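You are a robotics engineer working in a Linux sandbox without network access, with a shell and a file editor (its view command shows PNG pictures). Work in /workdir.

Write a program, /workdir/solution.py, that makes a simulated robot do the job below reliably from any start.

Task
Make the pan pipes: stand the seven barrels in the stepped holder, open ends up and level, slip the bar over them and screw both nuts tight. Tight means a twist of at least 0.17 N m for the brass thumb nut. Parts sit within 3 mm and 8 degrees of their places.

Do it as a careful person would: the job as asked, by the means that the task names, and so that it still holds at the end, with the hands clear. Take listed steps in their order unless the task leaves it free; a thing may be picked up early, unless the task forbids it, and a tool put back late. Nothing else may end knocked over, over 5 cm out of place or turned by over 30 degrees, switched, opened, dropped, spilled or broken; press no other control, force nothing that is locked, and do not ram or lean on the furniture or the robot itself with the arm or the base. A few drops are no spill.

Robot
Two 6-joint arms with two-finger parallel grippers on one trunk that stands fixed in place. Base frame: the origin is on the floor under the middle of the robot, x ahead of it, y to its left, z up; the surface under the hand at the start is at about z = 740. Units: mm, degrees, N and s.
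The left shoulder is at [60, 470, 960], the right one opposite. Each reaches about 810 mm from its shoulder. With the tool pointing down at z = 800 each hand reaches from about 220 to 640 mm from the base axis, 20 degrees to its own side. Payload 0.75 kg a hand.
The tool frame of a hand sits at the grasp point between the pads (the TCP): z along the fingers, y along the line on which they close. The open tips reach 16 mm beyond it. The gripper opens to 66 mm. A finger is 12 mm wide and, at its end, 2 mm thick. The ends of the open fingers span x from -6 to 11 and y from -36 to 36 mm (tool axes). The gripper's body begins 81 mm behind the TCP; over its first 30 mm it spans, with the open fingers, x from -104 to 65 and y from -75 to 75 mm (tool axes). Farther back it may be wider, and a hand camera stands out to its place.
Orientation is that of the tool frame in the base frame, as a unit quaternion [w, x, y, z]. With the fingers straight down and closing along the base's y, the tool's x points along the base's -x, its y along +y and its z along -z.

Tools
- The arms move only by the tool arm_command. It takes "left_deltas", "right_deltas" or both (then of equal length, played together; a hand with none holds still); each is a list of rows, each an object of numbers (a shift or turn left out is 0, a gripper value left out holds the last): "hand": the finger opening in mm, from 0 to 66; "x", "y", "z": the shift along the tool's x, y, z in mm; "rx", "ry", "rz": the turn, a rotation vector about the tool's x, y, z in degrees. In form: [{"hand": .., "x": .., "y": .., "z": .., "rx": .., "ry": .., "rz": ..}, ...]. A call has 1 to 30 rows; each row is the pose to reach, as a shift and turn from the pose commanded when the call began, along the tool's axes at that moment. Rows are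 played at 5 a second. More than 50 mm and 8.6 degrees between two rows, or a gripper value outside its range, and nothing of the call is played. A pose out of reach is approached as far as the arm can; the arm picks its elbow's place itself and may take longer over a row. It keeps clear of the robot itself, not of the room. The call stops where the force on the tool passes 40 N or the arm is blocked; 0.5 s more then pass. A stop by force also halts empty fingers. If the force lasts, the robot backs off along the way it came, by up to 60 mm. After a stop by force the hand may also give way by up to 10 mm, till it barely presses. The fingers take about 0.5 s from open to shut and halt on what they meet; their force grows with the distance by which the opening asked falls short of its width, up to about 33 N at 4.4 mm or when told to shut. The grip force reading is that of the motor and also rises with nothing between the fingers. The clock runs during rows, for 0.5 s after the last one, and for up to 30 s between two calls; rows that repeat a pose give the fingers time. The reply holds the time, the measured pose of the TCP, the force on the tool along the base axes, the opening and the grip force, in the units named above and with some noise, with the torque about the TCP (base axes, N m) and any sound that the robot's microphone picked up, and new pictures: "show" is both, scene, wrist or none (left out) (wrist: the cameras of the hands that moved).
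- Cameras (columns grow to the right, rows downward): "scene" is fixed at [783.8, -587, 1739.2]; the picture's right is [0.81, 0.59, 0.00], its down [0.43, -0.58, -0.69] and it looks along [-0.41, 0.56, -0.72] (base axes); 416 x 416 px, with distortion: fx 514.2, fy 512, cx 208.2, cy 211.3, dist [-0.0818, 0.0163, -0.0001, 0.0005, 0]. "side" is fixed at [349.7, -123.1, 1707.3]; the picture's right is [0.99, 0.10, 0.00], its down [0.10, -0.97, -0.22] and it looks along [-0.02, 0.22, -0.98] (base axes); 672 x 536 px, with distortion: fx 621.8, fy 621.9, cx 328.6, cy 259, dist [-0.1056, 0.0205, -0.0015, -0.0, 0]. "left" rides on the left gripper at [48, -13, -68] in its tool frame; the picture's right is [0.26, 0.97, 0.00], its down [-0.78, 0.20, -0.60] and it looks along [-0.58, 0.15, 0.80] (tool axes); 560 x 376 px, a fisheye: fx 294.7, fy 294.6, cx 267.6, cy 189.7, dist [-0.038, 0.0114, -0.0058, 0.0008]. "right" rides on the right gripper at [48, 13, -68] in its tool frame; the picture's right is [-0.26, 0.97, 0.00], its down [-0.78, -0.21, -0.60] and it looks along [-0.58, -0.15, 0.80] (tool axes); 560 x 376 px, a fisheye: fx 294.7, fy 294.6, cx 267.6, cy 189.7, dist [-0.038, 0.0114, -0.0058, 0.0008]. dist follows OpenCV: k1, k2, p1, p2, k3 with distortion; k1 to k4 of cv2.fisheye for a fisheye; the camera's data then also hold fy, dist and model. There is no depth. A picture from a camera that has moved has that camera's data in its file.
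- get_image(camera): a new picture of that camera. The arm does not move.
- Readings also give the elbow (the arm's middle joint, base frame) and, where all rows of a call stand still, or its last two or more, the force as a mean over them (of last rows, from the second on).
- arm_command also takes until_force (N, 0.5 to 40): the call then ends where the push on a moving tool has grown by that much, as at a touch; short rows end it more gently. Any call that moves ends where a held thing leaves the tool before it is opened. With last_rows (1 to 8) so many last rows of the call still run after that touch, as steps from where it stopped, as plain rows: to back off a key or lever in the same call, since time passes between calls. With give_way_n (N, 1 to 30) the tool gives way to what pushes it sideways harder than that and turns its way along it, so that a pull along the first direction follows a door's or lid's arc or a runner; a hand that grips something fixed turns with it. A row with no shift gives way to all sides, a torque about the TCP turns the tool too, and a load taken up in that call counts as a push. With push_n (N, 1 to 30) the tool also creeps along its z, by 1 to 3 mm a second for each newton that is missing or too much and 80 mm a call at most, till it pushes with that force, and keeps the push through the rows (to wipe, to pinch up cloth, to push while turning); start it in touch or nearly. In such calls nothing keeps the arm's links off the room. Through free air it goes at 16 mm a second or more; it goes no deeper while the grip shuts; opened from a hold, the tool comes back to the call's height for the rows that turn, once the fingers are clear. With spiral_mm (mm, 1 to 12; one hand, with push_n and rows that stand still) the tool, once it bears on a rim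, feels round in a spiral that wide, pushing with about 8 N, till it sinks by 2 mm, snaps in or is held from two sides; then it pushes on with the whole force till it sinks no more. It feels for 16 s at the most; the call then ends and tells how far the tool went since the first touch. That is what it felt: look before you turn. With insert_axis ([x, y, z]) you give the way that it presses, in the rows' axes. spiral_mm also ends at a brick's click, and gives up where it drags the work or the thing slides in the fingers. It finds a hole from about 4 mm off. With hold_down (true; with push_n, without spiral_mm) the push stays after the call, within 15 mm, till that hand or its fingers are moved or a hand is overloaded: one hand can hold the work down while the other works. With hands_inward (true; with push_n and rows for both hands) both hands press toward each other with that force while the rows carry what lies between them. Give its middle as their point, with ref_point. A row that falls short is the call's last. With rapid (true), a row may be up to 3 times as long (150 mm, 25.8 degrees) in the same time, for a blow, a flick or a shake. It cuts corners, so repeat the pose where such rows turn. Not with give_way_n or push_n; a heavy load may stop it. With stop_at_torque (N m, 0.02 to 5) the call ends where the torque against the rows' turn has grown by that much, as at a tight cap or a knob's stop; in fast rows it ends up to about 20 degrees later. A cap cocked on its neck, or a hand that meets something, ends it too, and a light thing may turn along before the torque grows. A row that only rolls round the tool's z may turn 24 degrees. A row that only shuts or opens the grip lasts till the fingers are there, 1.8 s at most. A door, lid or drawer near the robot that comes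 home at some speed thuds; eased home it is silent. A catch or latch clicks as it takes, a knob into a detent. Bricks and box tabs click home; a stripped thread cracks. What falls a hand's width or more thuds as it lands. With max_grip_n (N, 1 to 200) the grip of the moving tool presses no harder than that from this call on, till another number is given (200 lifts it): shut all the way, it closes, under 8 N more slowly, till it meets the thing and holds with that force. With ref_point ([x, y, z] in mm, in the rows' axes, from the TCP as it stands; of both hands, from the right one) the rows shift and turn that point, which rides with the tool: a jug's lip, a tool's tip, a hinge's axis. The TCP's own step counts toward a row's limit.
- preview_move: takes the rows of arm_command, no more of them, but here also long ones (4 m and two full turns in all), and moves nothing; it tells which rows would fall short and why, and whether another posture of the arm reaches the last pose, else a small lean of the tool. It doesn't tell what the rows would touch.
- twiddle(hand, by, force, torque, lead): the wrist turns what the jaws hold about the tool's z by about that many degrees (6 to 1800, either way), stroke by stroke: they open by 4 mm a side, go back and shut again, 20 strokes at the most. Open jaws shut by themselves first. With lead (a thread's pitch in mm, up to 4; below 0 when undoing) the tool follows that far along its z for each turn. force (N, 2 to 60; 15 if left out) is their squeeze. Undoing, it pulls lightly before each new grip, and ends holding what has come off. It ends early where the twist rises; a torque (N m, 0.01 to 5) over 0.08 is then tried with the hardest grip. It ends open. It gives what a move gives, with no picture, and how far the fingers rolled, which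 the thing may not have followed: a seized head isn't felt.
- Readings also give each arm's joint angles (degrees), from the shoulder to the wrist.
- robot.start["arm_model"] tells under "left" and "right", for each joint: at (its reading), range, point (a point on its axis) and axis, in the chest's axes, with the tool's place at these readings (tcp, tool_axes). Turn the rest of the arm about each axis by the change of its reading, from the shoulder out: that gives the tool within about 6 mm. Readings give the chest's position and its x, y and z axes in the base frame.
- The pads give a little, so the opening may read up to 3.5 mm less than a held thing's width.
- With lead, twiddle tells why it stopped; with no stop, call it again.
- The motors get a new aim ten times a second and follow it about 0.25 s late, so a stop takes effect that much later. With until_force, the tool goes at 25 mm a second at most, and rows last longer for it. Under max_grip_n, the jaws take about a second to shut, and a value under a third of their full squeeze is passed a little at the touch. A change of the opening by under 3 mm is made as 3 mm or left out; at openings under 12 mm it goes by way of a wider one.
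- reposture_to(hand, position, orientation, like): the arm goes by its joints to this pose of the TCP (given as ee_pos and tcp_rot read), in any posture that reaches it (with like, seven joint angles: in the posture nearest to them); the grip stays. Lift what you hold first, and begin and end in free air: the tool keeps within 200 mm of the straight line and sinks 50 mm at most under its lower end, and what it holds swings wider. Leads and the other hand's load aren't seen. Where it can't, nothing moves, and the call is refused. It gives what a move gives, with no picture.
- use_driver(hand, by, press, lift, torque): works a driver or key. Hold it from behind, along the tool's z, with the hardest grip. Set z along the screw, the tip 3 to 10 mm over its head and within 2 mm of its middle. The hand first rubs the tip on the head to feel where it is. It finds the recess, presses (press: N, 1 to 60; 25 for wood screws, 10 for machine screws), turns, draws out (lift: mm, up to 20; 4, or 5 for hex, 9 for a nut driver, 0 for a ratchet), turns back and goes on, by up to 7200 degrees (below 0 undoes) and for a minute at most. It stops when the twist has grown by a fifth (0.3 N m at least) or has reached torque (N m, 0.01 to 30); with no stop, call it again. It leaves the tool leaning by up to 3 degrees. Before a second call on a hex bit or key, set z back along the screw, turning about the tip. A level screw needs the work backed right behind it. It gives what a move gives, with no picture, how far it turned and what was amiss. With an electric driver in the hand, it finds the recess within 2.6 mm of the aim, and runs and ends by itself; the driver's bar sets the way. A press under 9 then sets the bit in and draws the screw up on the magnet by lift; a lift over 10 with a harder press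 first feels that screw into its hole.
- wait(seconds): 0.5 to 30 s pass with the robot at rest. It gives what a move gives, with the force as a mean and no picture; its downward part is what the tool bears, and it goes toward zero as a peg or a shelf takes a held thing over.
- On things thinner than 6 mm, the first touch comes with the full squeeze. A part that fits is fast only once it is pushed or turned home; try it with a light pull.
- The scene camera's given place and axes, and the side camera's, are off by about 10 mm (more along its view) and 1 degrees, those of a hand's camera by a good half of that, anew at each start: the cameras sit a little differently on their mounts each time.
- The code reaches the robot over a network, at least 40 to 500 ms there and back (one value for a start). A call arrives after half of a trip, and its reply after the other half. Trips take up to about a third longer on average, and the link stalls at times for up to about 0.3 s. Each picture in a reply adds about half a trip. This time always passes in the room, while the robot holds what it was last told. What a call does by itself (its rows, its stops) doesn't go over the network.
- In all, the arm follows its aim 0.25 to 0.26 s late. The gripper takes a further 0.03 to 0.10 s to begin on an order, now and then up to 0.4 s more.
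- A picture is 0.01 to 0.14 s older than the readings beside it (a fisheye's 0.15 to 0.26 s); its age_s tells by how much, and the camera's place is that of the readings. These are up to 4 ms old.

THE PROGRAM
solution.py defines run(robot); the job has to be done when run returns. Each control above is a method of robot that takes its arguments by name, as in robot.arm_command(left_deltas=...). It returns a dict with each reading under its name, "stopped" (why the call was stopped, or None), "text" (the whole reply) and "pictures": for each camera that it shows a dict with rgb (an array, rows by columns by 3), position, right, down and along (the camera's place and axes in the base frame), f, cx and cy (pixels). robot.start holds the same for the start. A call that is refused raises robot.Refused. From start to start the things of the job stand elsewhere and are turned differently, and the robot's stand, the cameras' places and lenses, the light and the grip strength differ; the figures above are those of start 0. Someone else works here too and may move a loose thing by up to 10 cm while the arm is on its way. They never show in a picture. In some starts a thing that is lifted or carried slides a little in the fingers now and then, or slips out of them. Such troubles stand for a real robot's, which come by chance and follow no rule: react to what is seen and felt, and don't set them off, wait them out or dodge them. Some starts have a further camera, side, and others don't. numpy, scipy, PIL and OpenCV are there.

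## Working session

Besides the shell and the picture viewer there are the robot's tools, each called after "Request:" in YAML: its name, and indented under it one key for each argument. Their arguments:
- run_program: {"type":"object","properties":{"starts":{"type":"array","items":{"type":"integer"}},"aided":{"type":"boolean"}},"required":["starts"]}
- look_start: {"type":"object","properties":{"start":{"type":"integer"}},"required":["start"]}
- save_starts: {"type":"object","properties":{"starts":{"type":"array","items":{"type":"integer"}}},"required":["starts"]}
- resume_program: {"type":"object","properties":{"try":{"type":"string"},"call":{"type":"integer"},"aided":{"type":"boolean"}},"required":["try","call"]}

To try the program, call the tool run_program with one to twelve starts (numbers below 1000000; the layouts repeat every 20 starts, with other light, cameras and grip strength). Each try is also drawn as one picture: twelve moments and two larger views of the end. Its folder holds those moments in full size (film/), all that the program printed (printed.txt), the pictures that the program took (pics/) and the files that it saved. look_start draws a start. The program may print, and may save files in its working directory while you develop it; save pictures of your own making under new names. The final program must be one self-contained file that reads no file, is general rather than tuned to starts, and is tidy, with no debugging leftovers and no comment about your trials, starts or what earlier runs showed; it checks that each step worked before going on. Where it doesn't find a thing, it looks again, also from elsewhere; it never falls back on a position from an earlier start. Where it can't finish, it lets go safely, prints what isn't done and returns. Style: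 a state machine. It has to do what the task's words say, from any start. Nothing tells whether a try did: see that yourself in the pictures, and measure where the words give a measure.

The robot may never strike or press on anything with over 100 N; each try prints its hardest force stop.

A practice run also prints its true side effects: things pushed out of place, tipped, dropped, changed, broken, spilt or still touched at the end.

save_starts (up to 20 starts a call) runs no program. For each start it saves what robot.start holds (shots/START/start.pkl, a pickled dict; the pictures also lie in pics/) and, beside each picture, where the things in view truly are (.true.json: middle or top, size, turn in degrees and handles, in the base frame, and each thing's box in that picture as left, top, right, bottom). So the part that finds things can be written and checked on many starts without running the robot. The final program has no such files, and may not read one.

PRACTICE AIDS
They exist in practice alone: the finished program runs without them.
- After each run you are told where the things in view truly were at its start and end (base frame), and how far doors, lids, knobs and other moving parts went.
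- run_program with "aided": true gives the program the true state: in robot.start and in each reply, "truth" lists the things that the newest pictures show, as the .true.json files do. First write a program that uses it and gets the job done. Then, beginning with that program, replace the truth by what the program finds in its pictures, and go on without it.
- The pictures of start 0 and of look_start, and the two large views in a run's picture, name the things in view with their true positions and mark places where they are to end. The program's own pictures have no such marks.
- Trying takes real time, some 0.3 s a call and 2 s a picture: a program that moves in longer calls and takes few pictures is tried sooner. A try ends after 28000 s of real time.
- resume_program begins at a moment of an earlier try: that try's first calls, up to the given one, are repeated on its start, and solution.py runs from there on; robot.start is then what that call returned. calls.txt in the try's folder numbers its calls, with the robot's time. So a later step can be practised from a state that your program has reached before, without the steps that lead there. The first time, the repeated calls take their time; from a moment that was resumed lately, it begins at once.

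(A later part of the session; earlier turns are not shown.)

```bash
cd /workdir; cat mk.sh; wc -l src/*.py exp/*.py; cat src/job.py
```

```text
#!/bin/bash
# mk.sh final | mk.sh [extra files] (dev build)
cd /workdir; S="src/geo.py src/kin.py src/track.py src/kit.py src/world.py src/blob.py src/arm.py src/plan.py src/job.py"
if [ "$1" = final ]; then cat $S > solution.py; else cat $S exp/dev.py "$@" > solution.py; fi
python3 -c "exec(open('solution.py').read())"
   207 src/arm.py
   122 src/blob.py
   139 src/geo.py
   464 src/job.py
    46 src/kin.py
    97 src/kit.py
   260 src/plan.py
   195 src/track.py
   153 src/world.py
    15 exp/a1.py
    25 exp/a2.py
    19 exp/a3.py
     5 exp/a4.py
    12 exp/a5.py
    16 exp/a6.py
    16 exp/ba0.py
    24 exp/ba1.py
    18 exp/balib.py
    35 exp/base.py
    42 exp/bf.py
    46 exp/bf2.py
   122 exp/dev.py
    19 exp/e1.py
    28 exp/e2.py
    18 exp/e3.py
    27 exp/e4.py
    20 exp/e5.py
    20 exp/e6.py
    12 exp/e7.py
    19 exp/f1.py
    22 exp/f2.py
    26 exp/f4.py
    30 exp/f5.py
    34 exp/g0.py
    10 exp/k0.py
    15 exp/k1.py
    30 exp/lib.py
    66 exp/model.py
    11 exp/replay.py
    24 exp/setup.py
    51 exp/t1.py
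    28 exp/t2.py
    51 exp/t3.py
    42 exp/t4.py
    32 exp/t5.py
    23 exp/t6.py
     8 exp/tb.py
  2744 total
# ---------------------------------------------------------------- moving about and looking

class Crew:
    """Both arms. One works while the other waits beside its shoulder."""

    def __init__(self, robot):
        self.robot, self.world = robot, World()
        self.arms = [Arm(robot, self.world, side) for side in ('left', 'right')]
        self.arm, self.name = None, None
        self.confirmed, self.seated = set(), set()

    @property
    def part(self):
        return self.world.parts[self.name]

    @property
    def piece(self):
        return PIECES[self.name]

    def holding(self):
        return self.name is not None and self.part.arm is not None

    def seat(self, name=None):
        return self.world.pose_of('holder') @ PIECES[name or self.name].seat

    def scenery(self):
        return [(part.pose, part.solids) for name, part in self.world.parts.items()
                if part.known and not part.arm and name != self.name]

    def raised(self, tool):
        """This pose, lifted till the hand and its load clear everything."""
        lowest = apply(tool, hand_outline(self.arm.width)[0])[:, 2].min()
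        if self.holding():
            lowest = min(lowest, self.piece.bottom(tool @ self.part.pose))
        return shifted(z=max(SAFE_Z - lowest, 0)) @ tool

    def rise(self):
        arm, tool = self.arm, self.arm.tool()
        if self.raised(tool)[2, 3] > tool[2, 3] + 4:
            path = list(itertools.takewhile(arm.allows, map(arm.joints, line(tool, self.raised(tool), 10))))
            if path:
                arm.play(path)

    def swing(self, tool, **options):
        self.rise()
        arm, path = self.arm, []
        for q in arm.sweep(arm.joints(tool)):
            higher = arm.joints(self.raised(arm.tool(q)))
            path.append(higher if arm.allows(higher) else q)
        arm.play(path, **options)

    def park(self):
        if self.arm:
            self.swing(inv(self.world.site.pose) @ hand_pose(self.arm.chain.shoulder + (300, 0, 100), 0))
        self.arm = self.arm if self.holding() else None

    def travel(self, arm, tool, hand=None):
        """Go over everything to a pose and look from there."""
        if arm is not self.arm:
            self.park()
            self.arm = arm
        above = self.raised(tool)
        if above[2, 3] < tool[2, 3] + 1:
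            self.swing(above, hand=hand, hold=2, look=True)
        else:
            self.swing(above, hand=hand)
            arm.slide(tool, 6, hold=2, look=True)

    def observe(self, rounds=3):
        """Learn from the working hand's newest picture. The board may have slid. Seated barrels go with the holder."""
        world, tied = self.world, self.seated & set(BARRELS)
        wanted = ['fingers'] + [name for name, part in world.parts.items() if part.known and name not in tied]
        before = world.save()
        self.confirmed, refuted = world.observe(self.arm, self.arm.view, wanted, rounds)
        if refuted['board'] > 100:
            world.restore(before)
            world.loosen(world.site, spread((4, 4, 0), (0, 0, 1)))
            self.confirmed, refuted = world.observe(self.arm, self.arm.view, wanted, 6)
        if refuted['board'] > 100 and 'holder' not in self.confirmed:
            world.restore(before)
            world.site.known = False
            raise Trouble('the board is not where it should be')
        for name in tied:
            world.parts[name].pose = self.seat(name)

    def go_and_see(self, target, avoid=(), arms=None, floor=SAFE_Z, hand=50):
        """Take a picture of a point. Returns the direction of the view, or None if no hand can show it."""
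        arm, tool = viewpoint(Terrain(self.world), arms or self.arms, target, self.scenery(), avoid, floor)
        if arm:
            self.travel(arm, *(self.raised(tool), None) if self.holding() else (tool, hand))
            return unit(target - arm.camera()[:3, 3])

    def sight(self):
        names, parts, _ = self.world.scene(self.arm)
        others = [part for name, part in zip(names, parts) if name != self.name]
        return Sight(self.arm.view, self.arm.camera(), others, self.piece)

    def recheck(self, moves, pivot):
        """Fit the part at work to its colour in the newest picture.

        Returns its best pose, how much better that is, and the match: from 1 (there) to -1 (not there).
        """
        pose = self.world.pose_of(self.name)
        patch = self.sight().patch(apply(pose, self.piece.middle))
        before = patch.score(pose)[0]
        pose = climb(lambda trial: patch.score(trial)[0], pose, pivot, moves, 4)[1]
        evidence, cover, _ = patch.score(pose)
        return pose, (evidence - before) / (cover + 1e-6), evidence / (cover + 1e-6)

    def lose(self, why):
        self.world.put(self.part, self.world.pose_of(self.name), spread(0, 0))
        self.part.known = False
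        self.seated.discard(self.name)
        raise Trouble(why)

    def grasp(self, tool, tolerance=1.4):
        """Lower the open fingers round the part at work and shut them."""
        if self.arm.descend(PAD, apply(tool, PAD), tolerance) > 3:
            raise Trouble('the fingers did not get round it')
        self.arm.still(3, hand=0)
        if abs(self.arm.width + 1 - self.piece.width) > 3:
            self.lose('the fingers missed it')

    def let_go(self, pose):
        self.arm.still(3, hand=self.piece.parted)
        self.world.put(self.part, pose, spread((.4, .4, 1), .5))
        self.arm.slide(shifted(z=35) @ self.arm.tool(), 4, hold=1, look=True)

    def check_grip(self):
        if self.arm.width < self.piece.width - 5:
            self.lose('it slipped out')

    def check_load(self):
        """Learn from the newest picture with a part in the hand. Tells whether it has slid in the fingers."""
        arm, part, before = self.arm, self.part, self.part.pose
        self.check_grip()
        self.observe()
        axes, radius = arm.tool()[:3, :3].T, self.piece.radius
        moves = np.array([[*axes[0], 0, 0, 0], [*axes[2], 0, 0, 0], [0, 0, 0, *axes[1] / radius]])
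        pose, gain, match = self.recheck(moves, apply(inv(part.pose), PAD))
        held = inv(arm.tool()) @ pose
        if gain > .05 + .025 * radius * np.linalg.norm(difference(part.pose, held)[3:]) and match > .45:
            self.world.put(part, held, spread((1.5, .2, 1.5), (.5, 3, .5)), arm, shifted(*PAD))
            self.observe(4)
        change = part.pose @ inv(before)
        return np.linalg.norm(apply(change, PAD) - PAD) > 4 or np.linalg.norm(rotvec(change[:3, :3])) > 6 * DEG

    def check_place(self):
        """Learn from the newest picture, which has to show the part at work about where it is thought to rest."""
        self.observe()
        pose, gain, match = self.recheck(np.diag([1, 1, 1, 0, 0, 1 / self.piece.radius])[[0, 1, 5]], self.piece.middle)
        if self.name not in self.confirmed and match < .1:
            self.lose('it is not where it should be')
        if gain > .15 and match > .45:
            self.world.put(self.part, pose, spread((1.5, 1.5, .5), 1))
            self.observe()

    def check_seat(self):
        """The newest picture has to show the part at work in its seat."""
        self.observe()
        pose, gain, match = self.recheck(np.eye(6)[[2]], self.piece.middle)
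        if self.name not in self.confirmed and match < 0:
            self.lose('it is not in its seat')
        if pose[2, 3] > self.seat()[2, 3] + 4 and gain > .1:
            self.lose('it stands too high')

    def settle(self):
        """Note the part at work as seated."""
        self.seated.add(self.name)
        if self.name not in NUTS:
            self.world.put(self.part, self.seat(), spread((.5, .5, .05), (.05, .05, .3)))

    def examine(self, spot):
        """Look at a spot from three sides and work out how the part at work rests there. False if it is not there."""
        directions, sights, eyes, points = [], [], [self.arm.camera()[:3, 3]], [spot]
        for _ in range(3):
            directions.append(self.go_and_see(spot, directions))
            if directions[-1] is None:
                return False
            self.observe()
            sights.append(self.sight())
            eye = sights[-1].camera[:3, 3]
            near = [point for point in sights[-1].spots() if angle_between(point - eye, spot - eye) < .2]
            if near:
                eyes.append(eye)
                points.append(min(near, key=lambda point: angle_between(point - eye, spot - eye)))
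                spot = meeting_point(eyes, points)
        pose = resting_pose(sights, spot, Terrain(self.world), [self.seat()] + [home[0] for home in self.piece.homes])
        if pose is not None:
            self.world.put(self.part, pose, spread(1, 1))
            way = pose[:3, 3] - self.seat()[:3, 3]
            if np.hypot(*way[:2]) < 3 and -8 < way[2] < 3 and tilt_of(pose) < 8 * DEG:
                self.settle()
        return self.part.known


# ---------------------------------------------------------------- the job

TIGHT = .17
TRIES = {'survey': 6, 'search': 12, 'pick': 16, 'carry': 40, 'stroke': 80, 'inspect': 8, 'give_up': 2, 'leave': 3}
OFFSETS = [(0, 0, 0), (0, 0, 0)] + [(1.3 * math.cos(a), 1.3 * math.sin(a), 0) for a in np.radians([0, 180, 90, 270])]


class Job(Crew):
    """The state machine: each state is a method that returns the next one."""

    def __init__(self, robot):
        super().__init__(robot)
        self.tries, self.misses, self.turns, self.stops = (collections.Counter() for _ in range(4))
        self.tight, self.inspected, self.ending = set(), False, False
        self.berth = self.way = self.tilt = self.azimuths = None

    def run(self):
        state = self.wake
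        while state:
            key = self.name, state.__name__
            self.tries[key] += 1
            try:
                if self.tries[key] <= TRIES.get(state.__name__, 100):
                    state = state()
                else:
                    state = None if self.ending else self.give_up
            except (Trouble, self.robot.Refused) as trouble:
                print(f'{self.name or "kit"}: {trouble}')
                state = state if self.ending else self.recover
        left = [name for name in PIECES if name not in (self.tight if name in NUTS else self.seated)]
        print('Not done: ' + ', '.join(left) if left else 'The pan pipes are made.')

    def wake(self):
        """Learn how each camera sits on its hand, and clear the view of the table."""
        shifts = np.arange(-12, 12.1, 1.5)
        for arm in self.arms:
            self.world.snap(arm, arm.view, ['fingers'], grid(shifts, shifts, np.arange(-21, 22, 3), [0], [0], [0]))
            self.world.observe(arm, arm.view, ['fingers'], 4)
        for self.arm in self.arms:
            self.park()
        return self.survey

    def survey(self):
        """Find the board, and learn how the arms and their cameras truly stand."""
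        world, turns = self.world, np.arange(-8, 8.1) * DEG
        self.park()
        guesses = board_guesses(View(self.robot.get_image(camera='scene')['pictures']['scene']))
        if not guesses:
            raise Trouble('the board is not in sight')
        guesses.sort(key=lambda pose: -pose[0, 0])
        before = world.save()
        world.put(world.site, guesses[self.misses['board'] % 3 // 2], spread((30, 30, 8), (.2, .2, 3)))
        try:
            for arm in [self.arm] if self.holding() else reversed(self.arms):
                toward = 70 * unit(apply(inv(world.site.pose), arm.chain.shoulder) * (0, 1, 0)) + 20 * UP
                sights = [self.go_and_see(toward, arms=[arm], floor=230 - 25 * (self.misses['board'] % 2), hand=30)]
                world.snap(arm, arm.view, ['board', 'holder', 'bar'], grid([0], [0], [0], turns, turns, turns[::2]))
                self.observe(6)
                for hand in (10, 40):
                    sights.append(self.go_and_see(1.5 * toward, sights, [arm], SAFE_Z + 20, hand))
                    self.observe(4)
                if not {'board', 'holder'} <= self.confirmed:
                    raise Trouble('the board is not where it seemed')
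        except Trouble:
            world.restore(before)
            world.site.known = False
            self.misses['board'] += 1
            raise
        return self.carry if self.holding() else self.choose

    def choose(self):
        for self.name in PIECES:
            if self.name == 'bar' and not self.inspected:
                return self.inspect
            if not self.part.known:
                return self.search
            if self.name not in self.seated:
                return self.pick
            if self.name in NUTS and self.name not in self.tight and self.turns[self.name] <= THREAD + 3:
                return self.reach_nut
        return self.leave

    def search(self):
        """Look for the part where it was last, then over the table, and wider each time."""
        last, wide = apply(self.part.pose, self.piece.middle), 380 + 20 * self.tries[self.name, 'search']
        if self.arm and self.tries[self.name, 'pick'] and self.examine(last):
            return self.choose
        ground = grid(range(-wide, wide + 1, 40), range(-wide, wide + 1, 40), [0])
        ground[:, 2] = Terrain(self.world).under(ground) + 5
        places = apply(self.world.site.pose, ground)
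        near = np.min([np.linalg.norm(places - arm.chain.shoulder, axis=1) for arm in self.arms], 0) < 760
        ground = ground[near & (places[:, 0] > 220) & (abs(places[:, 1]) < HALF_WIDTH)]
        unseen, tried = ground[np.argsort(np.linalg.norm(ground - last, axis=1))], []
        while len(unseen):
            target, unseen = unseen[0], unseen[1:]
            if self.go_and_see(target, floor=SAFE_Z + 30, hand=66) is None:
                continue
            self.observe()
            sight = self.sight()
            unseen = unseen[~sight.shows(unseen)]
            for spot in sorted(sight.spots(), key=lambda spot: np.linalg.norm(spot - last)):
                fresh = all(np.linalg.norm(spot - other) > 25 for other in tried)
                if fresh and np.linalg.norm((ground - spot)[:, :2], axis=1).min() < 40:
                    tried.append(spot)
                    if self.examine(spot):
                        return self.choose
        raise Trouble('it is nowhere to be seen')

    def pick(self):
        world, part, piece = self.world, self.part, self.piece
        lying = piece.symmetric and tilt_of(part.pose) > .1
        start = along_axis(part.pose[:3, 2], part.pose[:3, 3]) if lying else part.pose
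        arm, grip, _, _ = route(Terrain(world, self.name), self.arms, piece, self.seat(), start)
        grip = inv(part.pose) @ start @ grip
        above = apply(part.pose, piece.corners)[:, 2].max() + 15 - apply(part.pose @ grip, PAD)[2]
        self.travel(arm, shifted(z=above) @ part.pose @ grip, piece.opening)
        self.check_place()
        arm.slide(shifted(z=above - 8) @ part.pose @ grip, 2)
        self.grasp(part.pose @ grip)
        held = piece.pinched(inv(arm.tool()) @ part.pose)
        world.put(part, held, spread((.6, .15, .6), (.3, 1.5, .3)), arm, shifted(*PAD))
        self.tight.discard(self.name)
        self.turns[self.name] = 0
        arm.slide(shifted(z=25) @ arm.tool(), 3)
        return self.carry

    def target(self):
        return self.seat() if self.berth.final else self.berth.pose

    def over_target(self, up):
        """The tool pose that holds the part this high over the place where it is to end."""
        drop = self.way[2, 3] if self.berth.lead_in else 0
        return shifted(z=up - drop) @ self.target() @ self.way @ inv(self.part.pose)

    def carry(self):
        self.check_grip()
        terrain = Terrain(self.world, give=1.5)
        _, _, self.berth, self.way = route(terrain, self.arms, self.piece, self.seat(), self.part.pose, self.arm)
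        self.travel(self.arm, self.over_target(self.berth.lead_in + 30))
        if self.check_load():
            raise Trouble('it slid in the fingers')
        self.arm.slide(self.over_target(self.berth.lead_in + 20), 2)
        return self.insert if self.berth.lead_in else self.lay

    def lay(self):
        self.arm.descend(PAD, apply(self.over_target(-1), PAD))
        self.let_go(self.target())
        self.part.known = False
        return self.choose

    def insert(self):
        """Line the part up just over the rim, then lower it. Once it is well in, it can be left to slide home."""
        arm, part, drop, rim = self.arm, self.part, self.way[2, 3], self.berth.lead_in
        offset = OFFSETS[self.misses[self.name] % len(OFFSETS)]

        def lower(up, **options):
            arm.descend(part.pose[:3, 3], self.target()[:3, 3] + offset + up * UP, **options)

        lower(rim + 3, tolerance=1)
        arm.look()
        if self.check_load():
            raise Trouble('it slid in the fingers')
        lower(rim + 3, tolerance=.8)
        lower(drop - 1.5, rim=rim - drop + 1.5, feels=16 if self.piece.small else 4)
        arm.look()
        self.check_load()
        pose = self.world.pose_of(self.name)
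        gap = pose[:3, 3] - self.target()[:3, 3]
        if np.hypot(*gap[:2]) > 4.5 or gap[2] > max(rim - 8, 4) or tilt_of(pose) > 10 * DEG:
            self.misses[self.name] += 1
            raise Trouble('it did not go in')
        self.let_go(self.target())
        if self.berth.final:
            self.check_seat()
            self.settle()
        return self.choose

    def on_stud(self, up):
        """The place of the nut at work when it is this high over the bar."""
        return apply(self.world.pose_of('holder'), (0, NUTS[self.name], POST_TOP + BAR_THICK + up))

    def nut_height(self):
        return np.clip(self.part.pose[2, 3] - self.on_stud(0)[2], 0, THREAD)

    def round_nut(self, up):
        """The tool poses of a stroke, this high over the grip on the nut."""
        return [turning_pose(self.on_stud(self.nut_height() + up), azimuth, self.tilt) for azimuth in self.azimuths]

    def reach_nut(self):
        terrain = Terrain(self.world, self.name)
        arm, self.tilt, self.azimuths = longest_stroke(terrain, self.arms, self.piece, self.on_stud(0))
        self.travel(arm, self.round_nut(26)[0], self.piece.parted)
        return self.stroke

    def stroke(self):
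        """Turn the nut as far as the wrist can, pressing lightly, or till the twist has risen past the mark.

        It is tight when it is down and stops the next stroke at once, too. Such a stop makes the wrist spring back,
        so the nut is then turned on while the pads slip.
        """
        arm, name, poses = self.arm, self.name, self.round_nut(-2)
        self.world.put(self.part, frame(None, self.on_stud(self.nut_height())), spread((.2, .2, 1), .2))
        self.check_seat()
        arm.slide(self.round_nut(14)[0], 3)
        self.grasp(self.round_nut(0)[0], 2)
        try:
            arm.glide(poses[1:], stop_at_torque=1.06 * TIGHT)
            end, self.stops[name] = len(poses) - 1, 0
        except Stopped as stop:
            if 'torque' not in str(stop):
                raise
            end = int(np.argmax([np.trace(pose[:3, :3].T @ arm.tool()[:3, :3]) for pose in poses]))
            self.stops[name] = self.stops[name] + 1 if end < min(8, len(poses) - 4) else 1
        turned = (self.azimuths[0] - self.azimuths[end]) / (2 * math.pi)
        self.part.pose = frame(None, self.on_stud(self.nut_height() - turned))
        self.turns[name] += turned
        if self.stops[name] >= (2 if self.turns[name] > THREAD - .4 else 5):
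            arm.glide(self.round_nut(0)[end + 1:end + 16])
            self.tight.add(name)
        arm.still(3, hand=self.piece.parted)
        arm.slide(shifted(z=26) @ arm.tool(), 4)
        self.world.loosen(self.world.site, spread((1, 1, 0), (0, 0, .3)))
        if name in self.tight or self.turns[name] > THREAD + 3:
            return self.choose
        arm.play(arm.path(self.round_nut(26)[end::-1]), hold=2, look=True)
        return self.stroke

    def inspect(self):
        """Look the barrels over from two sides before the bar goes on."""
        directions, matches = [], collections.Counter()
        for _ in range(2):
            top = apply(self.world.pose_of('holder'), (0, 0, STUD_TOP))
            directions.append(self.go_and_see(top, directions, floor=SAFE_Z + 30))
            self.observe()
            for self.name in BARRELS:
                matches[self.name] += self.recheck(np.eye(6)[[2]], self.piece.middle)[2]
        for self.name in BARRELS:
            if matches[self.name] < 0:
                self.lose('it has left its seat')
        self.inspected = True
        return self.choose

    def recover(self):
        if self.arm and self.name and not self.holding():
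            self.arm.still(2, hand=min(max(self.arm.width + 4, self.piece.parted), 66))
        if not self.world.site.known:
            return self.survey
        return self.carry if self.holding() else self.choose

    def give_up(self):
        """Set down what is held, as it is, on the freest place of the board."""
        self.ending = True
        if self.holding():
            pose, spot = self.world.pose_of(self.name), Terrain(self.world).free_spots(0)[0]
            move = shifted(*spot - (*apply(pose, self.piece.middle)[:2], self.piece.bottom(pose)))
            tool = move @ self.arm.tool()
            self.travel(self.arm, shifted(z=20) @ tool)
            self.arm.descend(PAD, apply(tool, PAD))
            self.let_go(move @ pose)
        return self.leave

    def leave(self):
        self.ending = True
        self.park()


def run(robot):
    Job(robot).run()
```

```bash
cd /workdir; cat src/arm.py src/plan.py
```

```text
# ---------------------------------------------------------------- one arm

RANDOM = np.random.default_rng(0)
HALF_WIDTH = 500
TOUCH = 4


class Trouble(Exception):
    """A step did not work out."""


class Stopped(Trouble):
    """The robot ended a move early."""


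class Friction:
    """Many guesses at each joint's dead band: it stands still while its lag behind its aim is within sag +- play."""

    GUESSES = 400
    NOISE = np.array([.05, .1, .15, .08, .12, .1]) * DEG

    def __init__(self):
        self.play = np.array([.33, .88, .54, .18, .22, .3]) * DEG * RANDOM.lognormal(0, .15, (self.GUESSES, 6))
        self.sag = RANDOM.normal(0, 6 * self.NOISE, self.play.shape)

    def motion(self, lag, count=GUESSES):
        """How far the joints move, by each guess, when they are given this lag."""
        return lag - np.clip(lag, (self.sag - self.play)[:count], (self.sag + self.play)[:count])

    def learn(self, lag, motion, drift):
        self.sag += RANDOM.normal(0, drift * self.NOISE, self.sag.shape)
        self.play *= RANDOM.lognormal(0, .01, self.play.shape)
        odds = (1 + ((self.motion(lag) - motion) / self.NOISE) ** 2 / 4) ** -2.5
        picks = np.stack([RANDOM.choice(self.GUESSES, self.GUESSES, p=p) for p in (odds / odds.sum(0)).T], 1)
        self.sag, self.play = np.take_along_axis(self.sag, picks, 0), np.take_along_axis(self.play, picks, 0)


class Arm:
    """Moves the true tool frame through poses in the board's frame, making up for joint offsets and friction."""

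    def __init__(self, robot, world, side):
        self.robot, self.world, self.side = robot, world, side
        self.chain = Chain(robot.start['arm_model'][side], np.array(robot.start['chest position']))
        self.low, self.high = (self.chain.limits + [8 * DEG, -8 * DEG]).T
        self.low[2:5] = self.chain.crook + 21 * DEG, -120 * DEG, 20 * DEG
        self.high[2:4] = 145 * DEG, 120 * DEG
        self.friction = Friction()
        self.read(robot.start)
        self.lose_aim()
        self.q_seen = self.q
        self.bias = world.add(np.zeros(6), np.array([1.5, 1.5, 2, 3, 3, 3]) * DEG)
        self.slack = world.add(np.eye(4), spread(0, 0))
        self.mount = world.add(inv(self.aim) @ self.view.given, spread((5, 5, 10), .5))

    def read(self, reply):
        w, x, y, z = reply[self.side + '_tcp_rot']
        told = frame(Rotation.from_quat([x, y, z, w]).as_matrix(), reply[self.side + '_ee_pos'])
        q = np.radians(reply[self.side + '_joint angles'])[self.chain.used]
        pose, jacobian = self.chain.forward(q)
        weighted = jacobian.T / spread(.1, .04) ** 2
        self.q = q + np.linalg.solve(weighted @ jacobian + np.eye(6) / (.04 * DEG) ** 2, weighted @ difference(pose, told))
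        self.width, self.push = reply[self.side + '_grip_width'], reply[self.side + '_force'][2]
        if self.side in reply['pictures']:
            self.view = View(reply['pictures'][self.side])

    def lose_aim(self):
        self.aim = self.chain.forward(self.q)[0]

    def tool(self, q=None):
        pose = self.chain.forward((self.q if q is None else q) + self.bias.pose)[0]
        return inv(self.world.site.pose) @ pose @ self.slack.pose

    def camera(self):
        return self.tool() @ self.mount.pose

    def joints(self, pose):
        """Joint readings at which the tool truly has this pose."""
        return self.chain.solve(self.world.site.pose @ pose @ inv(self.slack.pose)) - self.bias.pose

    def postures(self, poses):
        """The same, roughly, for many poses."""
        return self.chain.backward(self.world.site.pose @ poses) - self.bias.pose

    def room(self, q):
        """Degrees left to the nearest end of a joint's comfortable range."""
        return np.minimum(q - self.low, self.high - q).min(-1) / DEG

    def allows(self, q):
        return self.room(q) > -7

    def strain(self, poses, give=0):
        """How awkward each of many poses is; inf where it is out of reach or sticks out at the robot's side."""
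        room, sideways = self.room(self.postures(poses)), (self.world.site.pose @ poses)[:, 1]
        inside = np.maximum(abs(sideways[:, 3]), abs(sideways @ (*self.chain.wrist, 1))) < HALF_WIDTH + give
        return np.where((room > -give) & inside, np.maximum(1 - room / 15, 0) ** 2, np.inf)

    def command(self, poses, hand=None, look=False, **options):
        """Pass through these commanded poses, in as many calls as that takes."""
        steps = [step for a, b in zip([self.aim] + poses, poses) for step in line(a, b, 48, 8.4 * DEG)]
        while steps:
            start, rows, step = inv(self.aim), [], np.zeros(6)
            while steps and len(rows) < 30 and np.linalg.norm(step[3:]) < 169 * DEG:
                self.aim = steps.pop(0)
                step = difference(np.eye(4), start @ self.aim)
                rows.append(dict(zip(('x', 'y', 'z', 'rx', 'ry', 'rz'), np.r_[step[:3], step[3:] / DEG].tolist())))
                if hand is not None:
                    rows[-1]['hand'] = float(hand)
            reply = self.robot.arm_command(**{self.side + '_deltas': rows}, **options,
                                           show='wrist' if look and not steps else 'none')
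            self.read(reply)
            if reply['stopped'] or 'out of reach' in reply['text']:
                self.lose_aim()
                raise Stopped(reply['stopped'] or f'the {self.side} arm fell short')

    def aims(self, path, pressing=False):
        """Commanded poses for joint readings: each joint leads by the friction that it has to overcome.

        When pressing, the shoulder always leads downward, so that the hand never pulls up on what it holds.
        """
        sag, play = self.friction.sag.mean(0), self.friction.play.mean(0)
        heading, aims = np.clip((self.chain.solve(self.aim) - self.q - sag) / play, -1, 1), []
        for last, q in zip([self.q] + path, path):
            heading = np.clip(heading + (q - last) / (.12 * DEG), -1, 1)
            heading[1] = 1 if pressing else heading[1]
            aims.append(self.chain.forward(q + sag + play * heading)[0])
        return aims

    def play(self, path, hold=0, **options):
        """Follow joint readings through free air."""
        aims = self.aims(path)
        self.command(aims + aims[-1:] * hold, **options)
        self.friction.learn(self.chain.solve(self.aim) - self.q, 0, 2.5)

    def path(self, poses):
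        path = [self.joints(pose) for pose in poses]
        if not self.allows(np.array(path)).all():
            raise Trouble(f'the {self.side} arm does not reach')
        return path

    def slide(self, pose, pace, **options):
        """Go straight to a pose, by so many mm a row."""
        self.play(self.path(line(self.tool(), pose, pace)), **options)

    def glide(self, poses, **options):
        """Follow poses with something in the grip that is fast to the work."""
        self.command(self.aims(self.path(poses), pressing=True), **options)

    def sweep(self, goal):
        """The joints' shortest way to these readings, easing in and out."""
        way = difference(self.tool(), self.tool(goal))
        count = 2 + math.ceil(max(np.linalg.norm(way[:3]) / 20, np.linalg.norm(way[3:]) / (4.5 * DEG),
                                  abs(goal - self.q).sum() / (9 * DEG)))
        return [self.q + (goal - self.q) * (1 - math.cos(k * math.pi / count)) / 2 for k in range(1, count + 1)]

    def still(self, rows=1, **options):
        self.command([self.aim] * rows, **options)

    def ease(self, point, shift, urge):
        """Shift a point of the tool frame, slowly and with the commanded orientation untouched.

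        That is the steadiest way to move. Of many trial commands, the one is sent that does best against friction;
        urge is the weight of falling short in height against a miss sideways.
        """
        site, start = self.world.site.pose, self.q
        pose, jacobian = self.chain.forward(start + self.bias.pose)
        effect = jacobian[:3] + np.cross(jacobian[3:].T, pose[:3, :3] @ point).T
        steer, lag = np.linalg.inv(self.chain.forward(start)[1])[:, :3], self.chain.solve(self.aim) - start
        wanted = site[:3, :3] @ shift
        best = wanted + RANDOM.normal(0, 6, (16, 1, 3))
        for size in (4, 3, 2, 1, .5, .3):
            trials = np.concatenate([best, best + RANDOM.normal(0, size, (16, 40, 3))], 1)
            misses = self.friction.motion(lag + (trials @ steer.T)[:, :, None], 40) @ effect.T - wanted
            costs = (misses ** 2 @ (1, 1, urge) + .3 * np.minimum(misses[..., 2], 0) ** 2).mean(2)
            costs += .002 * ((trials - wanted) ** 2).sum(2)
            best = np.take_along_axis(trials, costs.argmin(1)[:, None, None], 1)
        best = best[costs.min(1).argmin(), 0]
        self.command(line(self.aim, shifted(*best) @ self.aim, 1.5))
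        self.friction.learn(self.chain.solve(self.aim) - start, self.q - start, .4)

    def descend(self, point, goal, tolerance=np.inf, rim=-np.inf, feels=4):
        """Bring a point of the tool frame down to goal in even steps, and in short ones past a rim of this height.

        Where it bears on something it feels about with a light push. Returns the miss sideways; inf if held up.
        """
        stalls = trims = touches = 0
        for _ in range(50):
            gap, touching = apply(self.tool(), point) - goal, self.push > TOUCH
            arrived = gap[2] < 1.5 + max(1.5 * touching, .5 * stalls)
            if arrived and (np.hypot(*gap[:2]) < tolerance or trims == 4 or touching):
                return np.hypot(*gap[:2])
            if stalls == 4 or touches == feels:
                break
            step, aside = max(gap[2], 0) / max(1, round(gap[2] / 7)), np.zeros(3)
            if gap[2] > rim - 2.5:
                step = min(step, max(gap[2] - rim + 1.5, 2.5))
            if touching:
                step = np.clip((TOUCH + 3 - self.push) / 1.5, -2, 1.5)
                aside = apply(yawed(2.4 * touches), (.6 * math.sqrt(touches), 0, 0))
            self.ease(point, aside - gap * (1, 1, 0) - step * UP, .2 * 4 ** stalls)
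            sunk = gap[2] - apply(self.tool(), point)[2] + goal[2]
            stalls = stalls + 1 if sunk < step / 3 and not arrived and self.push <= TOUCH else 0
            trims, touches = trims + arrived, touches + touching
        self.ease(point, 3 * UP, 1)
        return np.inf

    def look(self):
        self.view = View(self.robot.get_image(camera=self.side)['pictures'][self.side])
# ---------------------------------------------------------------- choosing hand poses

SAFE_Z = 146.0
MARGINS = (1, 4, 8)
PAD = np.array([3.6, 0, 12.5])
BASE_SLAB = box('steel', (-200, 185), (-700, 700), (740, 845))
ROLLS = np.array([yawed(angle) for angle in np.radians(np.arange(0, 360, 15))])


def hand_pose(place, azimuth, tilt=0.0):
    """Fingers down, the camera on the side away from azimuth; with tilt they point toward azimuth."""
    return yawed(azimuth, place) @ frame(rot([0, -tilt, 0]) @ np.diag([-1.0, 1, -1]))


def hand_outline(width):
    """Points on the hand in the tool frame, each with the index of the margin that it keeps."""
    groups = [grid((-22, 2, 26), np.linspace(-76, 76, 9), (-79, -101), [2]),
              grid((-45, -65, -85, -104), (-22, 0, 22), [-98], [2]), grid([-116], (-22, 0, 22), [-120], [2]),
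              grid((-35, 0, 35), (-35, 0, 35), np.arange(-120, -240, -28), [2])]
    groups += [grid([x], (-25, 0, 25), [z], [2]) for x, z in ((42, -62), (56, -66), (66, -82), (65, -108))]
    for z in (15.4, 10, 4, -3, -11, -20, -30, -42, -55, -68):
        low, high, inner, outer = (np.interp(-z, (-15.4, 25, 50), ends) for ends in
                                   ((-1.4, -16, -25), (8.6, 16.2, 28), (0, 4, 4), (1.6, 20.5, 25)))
        ys = np.outer((-1, 1), width / 2 + np.array([inner, outer])).ravel()
        groups.append(grid(np.linspace(low, high, 4), ys, [z], [int(z < 0)]))
    points = np.vstack(groups)
    return points[:, :3], points[:, 3].astype(int)


def along_axis(axis, place):
    """A frame with this z axis and a level y axis."""
    side = unit(np.cross(UP, axis)) if abs(axis[2]) < .99999 else np.array([0, 1.0, 0])
    return frame(np.stack([np.cross(side, axis), side, axis], 1), place)


class Piece:
    """How a part is held and where it belongs. A grip is a tool pose in the part's frame, with a cost."""

    def __init__(self, solids, seat, lead_in, width, grips, homes, drops=(0,), symmetric=True, steepest=90):
        self.solids, self.seat, self.lead_in, self.width, self.symmetric = solids, seat, lead_in, width, symmetric
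        self.grips, self.grip_costs = (np.array(column) for column in zip(*grips))
        self.homes, self.drops, self.steepest = homes, drops, steepest
        self.rolls = ROLLS if symmetric else ROLLS[:1]
        self.corners = np.vstack([solid.corners for solid in solids])
        self.middle = (self.corners.min(0) + self.corners.max(0)) / 2
        self.radius = np.linalg.norm(self.corners - self.middle, axis=1).max()
        self.opening, self.parted, self.small = width + 16, width + 8, bool(self.radius < 20)
        headings = range(0, 360, 15) if symmetric else range(-90, 90, 10)
        angles = [(0, 0), (0, 180 * symmetric)] + list(itertools.product(headings, (45, 90, 135) if symmetric else (0, 90)))
        self.attitudes = Rotation.from_euler('ZY', angles, degrees=True).as_matrix()

    def bottom(self, pose):
        return apply(pose, self.corners)[:, 2].min()

    def pinched(self, pose):
        """This pose in the tool frame as the pads set it right: square to them and midway between them."""
        on_axis = np.array([0, 0, apply(inv(pose), PAD)[2]])
        if self.symmetric:
            axis = unit(pose[:3, 2] * (1, 0, 1))
            turn = np.stack([np.cross((0, 1, 0), axis), (0, 1, 0), axis], 1)
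        else:
            turn = rot(np.cross(pose[:3, 0], (0, np.sign(pose[1, 0]), 0))) @ pose[:3, :3]
        return frame(turn, apply(pose, on_axis) * (1, 0, 1)) @ shifted(*-on_axis)

    def resting(self, axis, place):
        """Its pose with this axis, its middle over place and its lowest point at that height."""
        pose = along_axis(axis, place) @ shifted(*-self.middle)
        return shifted(z=place[2] - self.bottom(pose)) @ pose


def end_on(tilt):
    """The cost of a grip from which the hand's camera looks along a barrel and so can't see it lean."""
    return 3 * math.exp(-((tilt + 36) / 18) ** 2)


def all_pieces():
    pieces = {}
    for name in reversed(BARRELS):
        length, x, y = BARRELS[name]
        grips = [(hand_pose((0, 0, length - below), 0, tilt * DEG) @ shifted(-PAD[0], 0, -8), cost + end_on(tilt))
                 for below, cost in ((12, 0), (6, .4)) for tilt in range(-130, 131, 10)]
        pieces[name] = Piece(barrel_solids(name), shifted(*hole_mouth(name) - UP * HOLE_DEPTH), HOLE_DEPTH, 12, grips,
                             [(shifted(x, y, BOARD_TOP), 'fit', SOCKET_TOP - BOARD_TOP)], (2, 9, 16))
    grips = [(hand_pose((0, 0, z), azimuth * DEG, tilt * DEG) @ shifted(*-PAD), cost)
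             for z, cost in ((3.5, 0), (5.5, .2)) for azimuth in (-90, 90) for tilt in range(-35, 36, 5)]
    pieces['bar'] = Piece(bar_solids(), shifted(z=POST_TOP), STUD_TOP - POST_TOP, 27.6, grips, [(shifted(*BAR_AT), 'lay')], symmetric=False)
    grips = [(hand_pose((0, 0, z), 0, tilt * DEG) @ shifted(*-PAD), cost)
             for z, cost in ((5, 0), (7, .1), (9, .2)) for tilt in range(-180, 180, 10)]
    for name, y in NUTS.items():
        pieces[name] = Piece(nut_solids(), shifted(0, y, STUD_TOP - 6), 6, 23.7, grips, [], steepest=36)
    return pieces


PIECES = all_pieces()


class Terrain:
    """The heights of all that stands about, in cells of a millimetre. give loosens the margins of a plan."""

    HALF = 700

    def __init__(self, world, without=None, give=0):
        self.give = give
        tops = [apply(inv(world.site.pose), BASE_SLAB.corners)]
        for name, part in world.parts.items():
            if part.known and not part.arm and name != without:
                tops += [apply(part.pose, solid.corners) for solid in part.solids]
        self.heights = np.zeros((2 * self.HALF, 2 * self.HALF), np.uint8)
        for corners in sorted(tops, key=lambda corners: corners[:, 2].max()):
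            outline = cv2.convexHull(np.rint(corners[:, :2] + self.HALF).astype(np.int32))
            cv2.fillConvexPoly(self.heights, outline, round(corners[:, 2].max()))
        discs = [cv2.getStructuringElement(cv2.MORPH_ELLIPSE, (2 * m + 3, 2 * m + 3)) for m in MARGINS]
        self.padded = np.array([cv2.dilate(self.heights, disc) + m for disc, m in zip(discs, MARGINS)])

    def cells(self, points):
        cells = np.clip(np.rint(points[..., :2] + self.HALF).astype(int), 0, 2 * self.HALF - 1)
        return cells[..., 1], cells[..., 0]

    def under(self, points):
        return self.heights[self.cells(points)]

    def clearance(self, tools, width):
        """For each tool pose, the hand's least height over the padded terrain and its lowest point."""
        points, margins = hand_outline(width)
        points = points @ tools[:, :3, :3].transpose(0, 2, 1) + tools[:, None, :3, 3]
        return (points[..., 2] - self.padded[(margins, *self.cells(points))]).min(1), points[..., 2].min(1)

    def rate(self, arm, tools, width, load_bottom=np.inf):
        """The cost of bringing the hand straight down to each of these poses; inf where that can't be done."""
        cost = arm.strain(tools, 2 * self.give)
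        reached = np.isfinite(cost)
        tools = tools[reached]
        clearance, lowest = self.clearance(tools, width)
        raised = tools.copy()
        raised[:, 2, 3] += np.maximum(SAFE_Z - np.minimum(lowest, load_bottom), 0)
        leaning = (np.arccos(np.clip(-tools[:, 2, 2], -1, 1)) / (45 * DEG)) ** 2 + 10 * tools[:, 2, 1] ** 2
        cost[reached] += np.where(clearance < -self.give, np.inf, .5 * arm.strain(raised, 2 * self.give) + leaning)
        cost[reached] += np.maximum(-clearance, 0)
        return cost

    def free_spots(self, radius):
        """Level places on the board with this much room round them, spread out."""
        room = cv2.distanceTransform((self.heights == BOARD_TOP).astype(np.uint8), cv2.DIST_L2, 5)
        places, spots = grid(range(-100, 101, 10), range(-250, 251, 10), [BOARD_TOP]), []
        for place in places[np.argsort(-room[self.cells(places)])]:
            if room[self.cells(place)] >= radius and all(np.linalg.norm(place - spot) > 70 for spot in spots):
                spots.append(place)
        return spots[:8]


class Berth:
    """A pose at which a part is taken or let go, and the cheapest way to have it there for each arm and grip.

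    Its kind is take, lay (on a level place) or fit (into something, the last lead_in mm of the way).
    """

    def __init__(self, terrain, arms, piece, grips, pose, kind, lead_in=0):
        self.pose, self.lead_in, self.final = pose, lead_in, False
        if kind == 'fit':
            ways = [(shifted(z=drop) @ roll, drop / 25) for drop in piece.drops for roll in piece.rolls
                    if drop <= max(lead_in - 8, 0)]
        else:
            leans = (0, -14, 14) if kind == 'lay' and piece.small else (0,)
            ways = [(roll @ frame(rot([0, lean * DEG, 0]), piece.middle) @ shifted(*-piece.middle), abs(lean) / 20)
                    for lean in leans for roll in piece.rolls]
        poses, extra = (np.array(column) for column in zip(*ways))
        poses = pose @ poses
        if kind == 'lay':
            poses[:, 2, 3] += [piece.bottom(pose) - piece.bottom(way) for way in poses]
        tools = (poses @ grips[:, None]).reshape(-1, 4, 4)
        width = piece.opening if kind == 'take' else piece.parted
        costs = np.array([terrain.rate(arm, tools, width, piece.bottom(pose)) for arm in arms])
        steepest = (piece.steepest if kind == 'fit' else 53) + 3 * terrain.give
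        costs[:, -tools[:, 2, 2] < math.cos(steepest * DEG)] = np.inf
        costs = costs.reshape(len(arms), len(grips), len(ways)) + extra
        self.costs, self.ways = costs.min(2), (inv(pose) @ poses)[costs.argmin(2)]


def rests(terrain, piece):
    """Where and how a part may be set down for a new grip."""
    axes = [roll[:3, 0] for roll in ROLLS[::3]] + [UP] * piece.small if piece.symmetric else []
    poses = [piece.resting(axis, spot) for spot in terrain.free_spots(22) for axis in axes]
    return piece.homes + [(pose, 'lay') for pose in poses if (terrain.under(apply(pose, piece.corners)) == BOARD_TOP).all()]


def route(terrain, arms, piece, seat, start, holder=None):
    """The first move on the cheapest way to the seat, by way of rests if need be.

    start is the part's pose: at rest, or in the tool frame of the arm holder. Returns the arm, its tool pose in the
    frame of start, the berth to go to and the part's pose in the berth's frame.
    """
    def berth(*place, grips=piece.grips):
        return Berth(terrain, arms, piece, grips, *place)

    if holder:
        grips, first = inv(start)[None], np.array([[0 if arm is holder else np.inf] for arm in arms])
    else:
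        take = berth(start, 'take')
        grips, first = piece.grips, take.costs + piece.grip_costs
    places, to_go = [(seat, 'fit', piece.lead_in)], np.zeros(1)
    puts = [berth(*places[0], grips=grips)]
    if np.isinf(first + puts[0].costs + to_go).all():
        places += rests(terrain, piece)
        puts += [berth(*place, grips=grips) for place in places[1:]]
        takes = [berth(place[0], 'take').costs + piece.grip_costs for place in places[1:]]
        later = [berth(*place) for place in places] if holder else puts
        moves = np.array([[(costs + put.costs).min() + 10 for put in later] for costs in takes]).reshape(-1, len(places))
        to_go = np.r_[to_go, np.full(len(takes), 100 if holder else np.inf)]
        for _ in range(3):
            to_go[1:] = np.minimum(to_go[1:], (moves + to_go).min(1))
    costs = np.array([first + put.costs + rest for put, rest in zip(puts, to_go)])
    if np.isinf(costs).all():
        raise Trouble('no grip takes it there')
    put, arm, grip = np.unravel_index(costs.argmin(), costs.shape)
    puts[put].final = put == 0
    return arms[arm], grips[grip] if holder else take.ways[arm, grip] @ grips[grip], puts[put], puts[put].ways[arm, grip]


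def longest_stroke(terrain, arms, piece, seated):
    """The arm, the tilt and the falling azimuths of the longest clockwise turn that can be given to a nut."""
    azimuths, best = np.radians(np.arange(360, -360, -4)), (0, None, None, None)
    for arm, tilt in itertools.product(arms, np.radians([0, 8, -8, 14, -14, 20, -20, 26, -26, 32, -32])):
        tools = np.array([turning_pose(seated, azimuth, tilt) for azimuth in azimuths])
        free, roomy = (np.isfinite(terrain.rate(arm, tools, width)) for width in (piece.width, piece.parted))
        runs = np.cumsum(~free)
        for run in set(runs[roomy]):
            first, last = np.flatnonzero(roomy & (runs == run))[[0, -1]]
            worth = (last - first) / (1 + abs(tilt) / (20 * DEG))
            if worth > best[0]:
                best = (worth, arm, tilt, azimuths[first:last + 1])
    if best[0] < 3:
        raise Trouble('no hand has room to turn it')
    return best[1:]


def turning_pose(place, azimuth, tilt):
    return hand_pose(place + 7 * UP + 4 * abs(math.sin(tilt)) * UP, azimuth, tilt) @ shifted(*-PAD)


def viewpoint(terrain, arms, target, scenery, avoid=(), floor=SAFE_Z):
    """The arm and the tool pose, no lower than floor, that show a point best, and not from the directions in avoid."""
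    best = (np.inf, None, None)
    for arm in arms:
        tools = np.array([hand_pose((0, 0, 0), azimuth * DEG, tilt * DEG)
                          for azimuth in range(0, 360, 15) for tilt in (-30, -15, 0, 15, 30, 45)])
        sights = tools[:, :3, :3] @ unit(arm.mount.pose[:3, 2] + (0, 0, 1))
        eyes = tools[:, :3, :3] @ arm.mount.pose[:3, 3]
        distances = (floor - terrain.clearance(tools, 66)[1] + eyes[:, 2] - target[2]) / -sights[:, 2]
        distances = np.maximum(distances, 130)
        tools[:, :3, 3] = target - sights * distances[:, None] - eyes
        hidden = cast([(shifted(*-target) @ pose, solids) for pose, solids in scenery], -sights)[0]
        costs = arm.strain(tools) + distances / 100 + 4 * np.isfinite(hidden) + 6 * (sights[:, 2] + .85) ** 2
        costs += abs(arm.postures(tools) - arm.q).sum(1) * .1
        for sight in avoid:
            costs += 3 * np.exp((sights @ sight - 1) / .15)
        if costs.min() < best[0]:
            best = (costs.min(), arm, tools[costs.argmin()])
    return best[1:]
```

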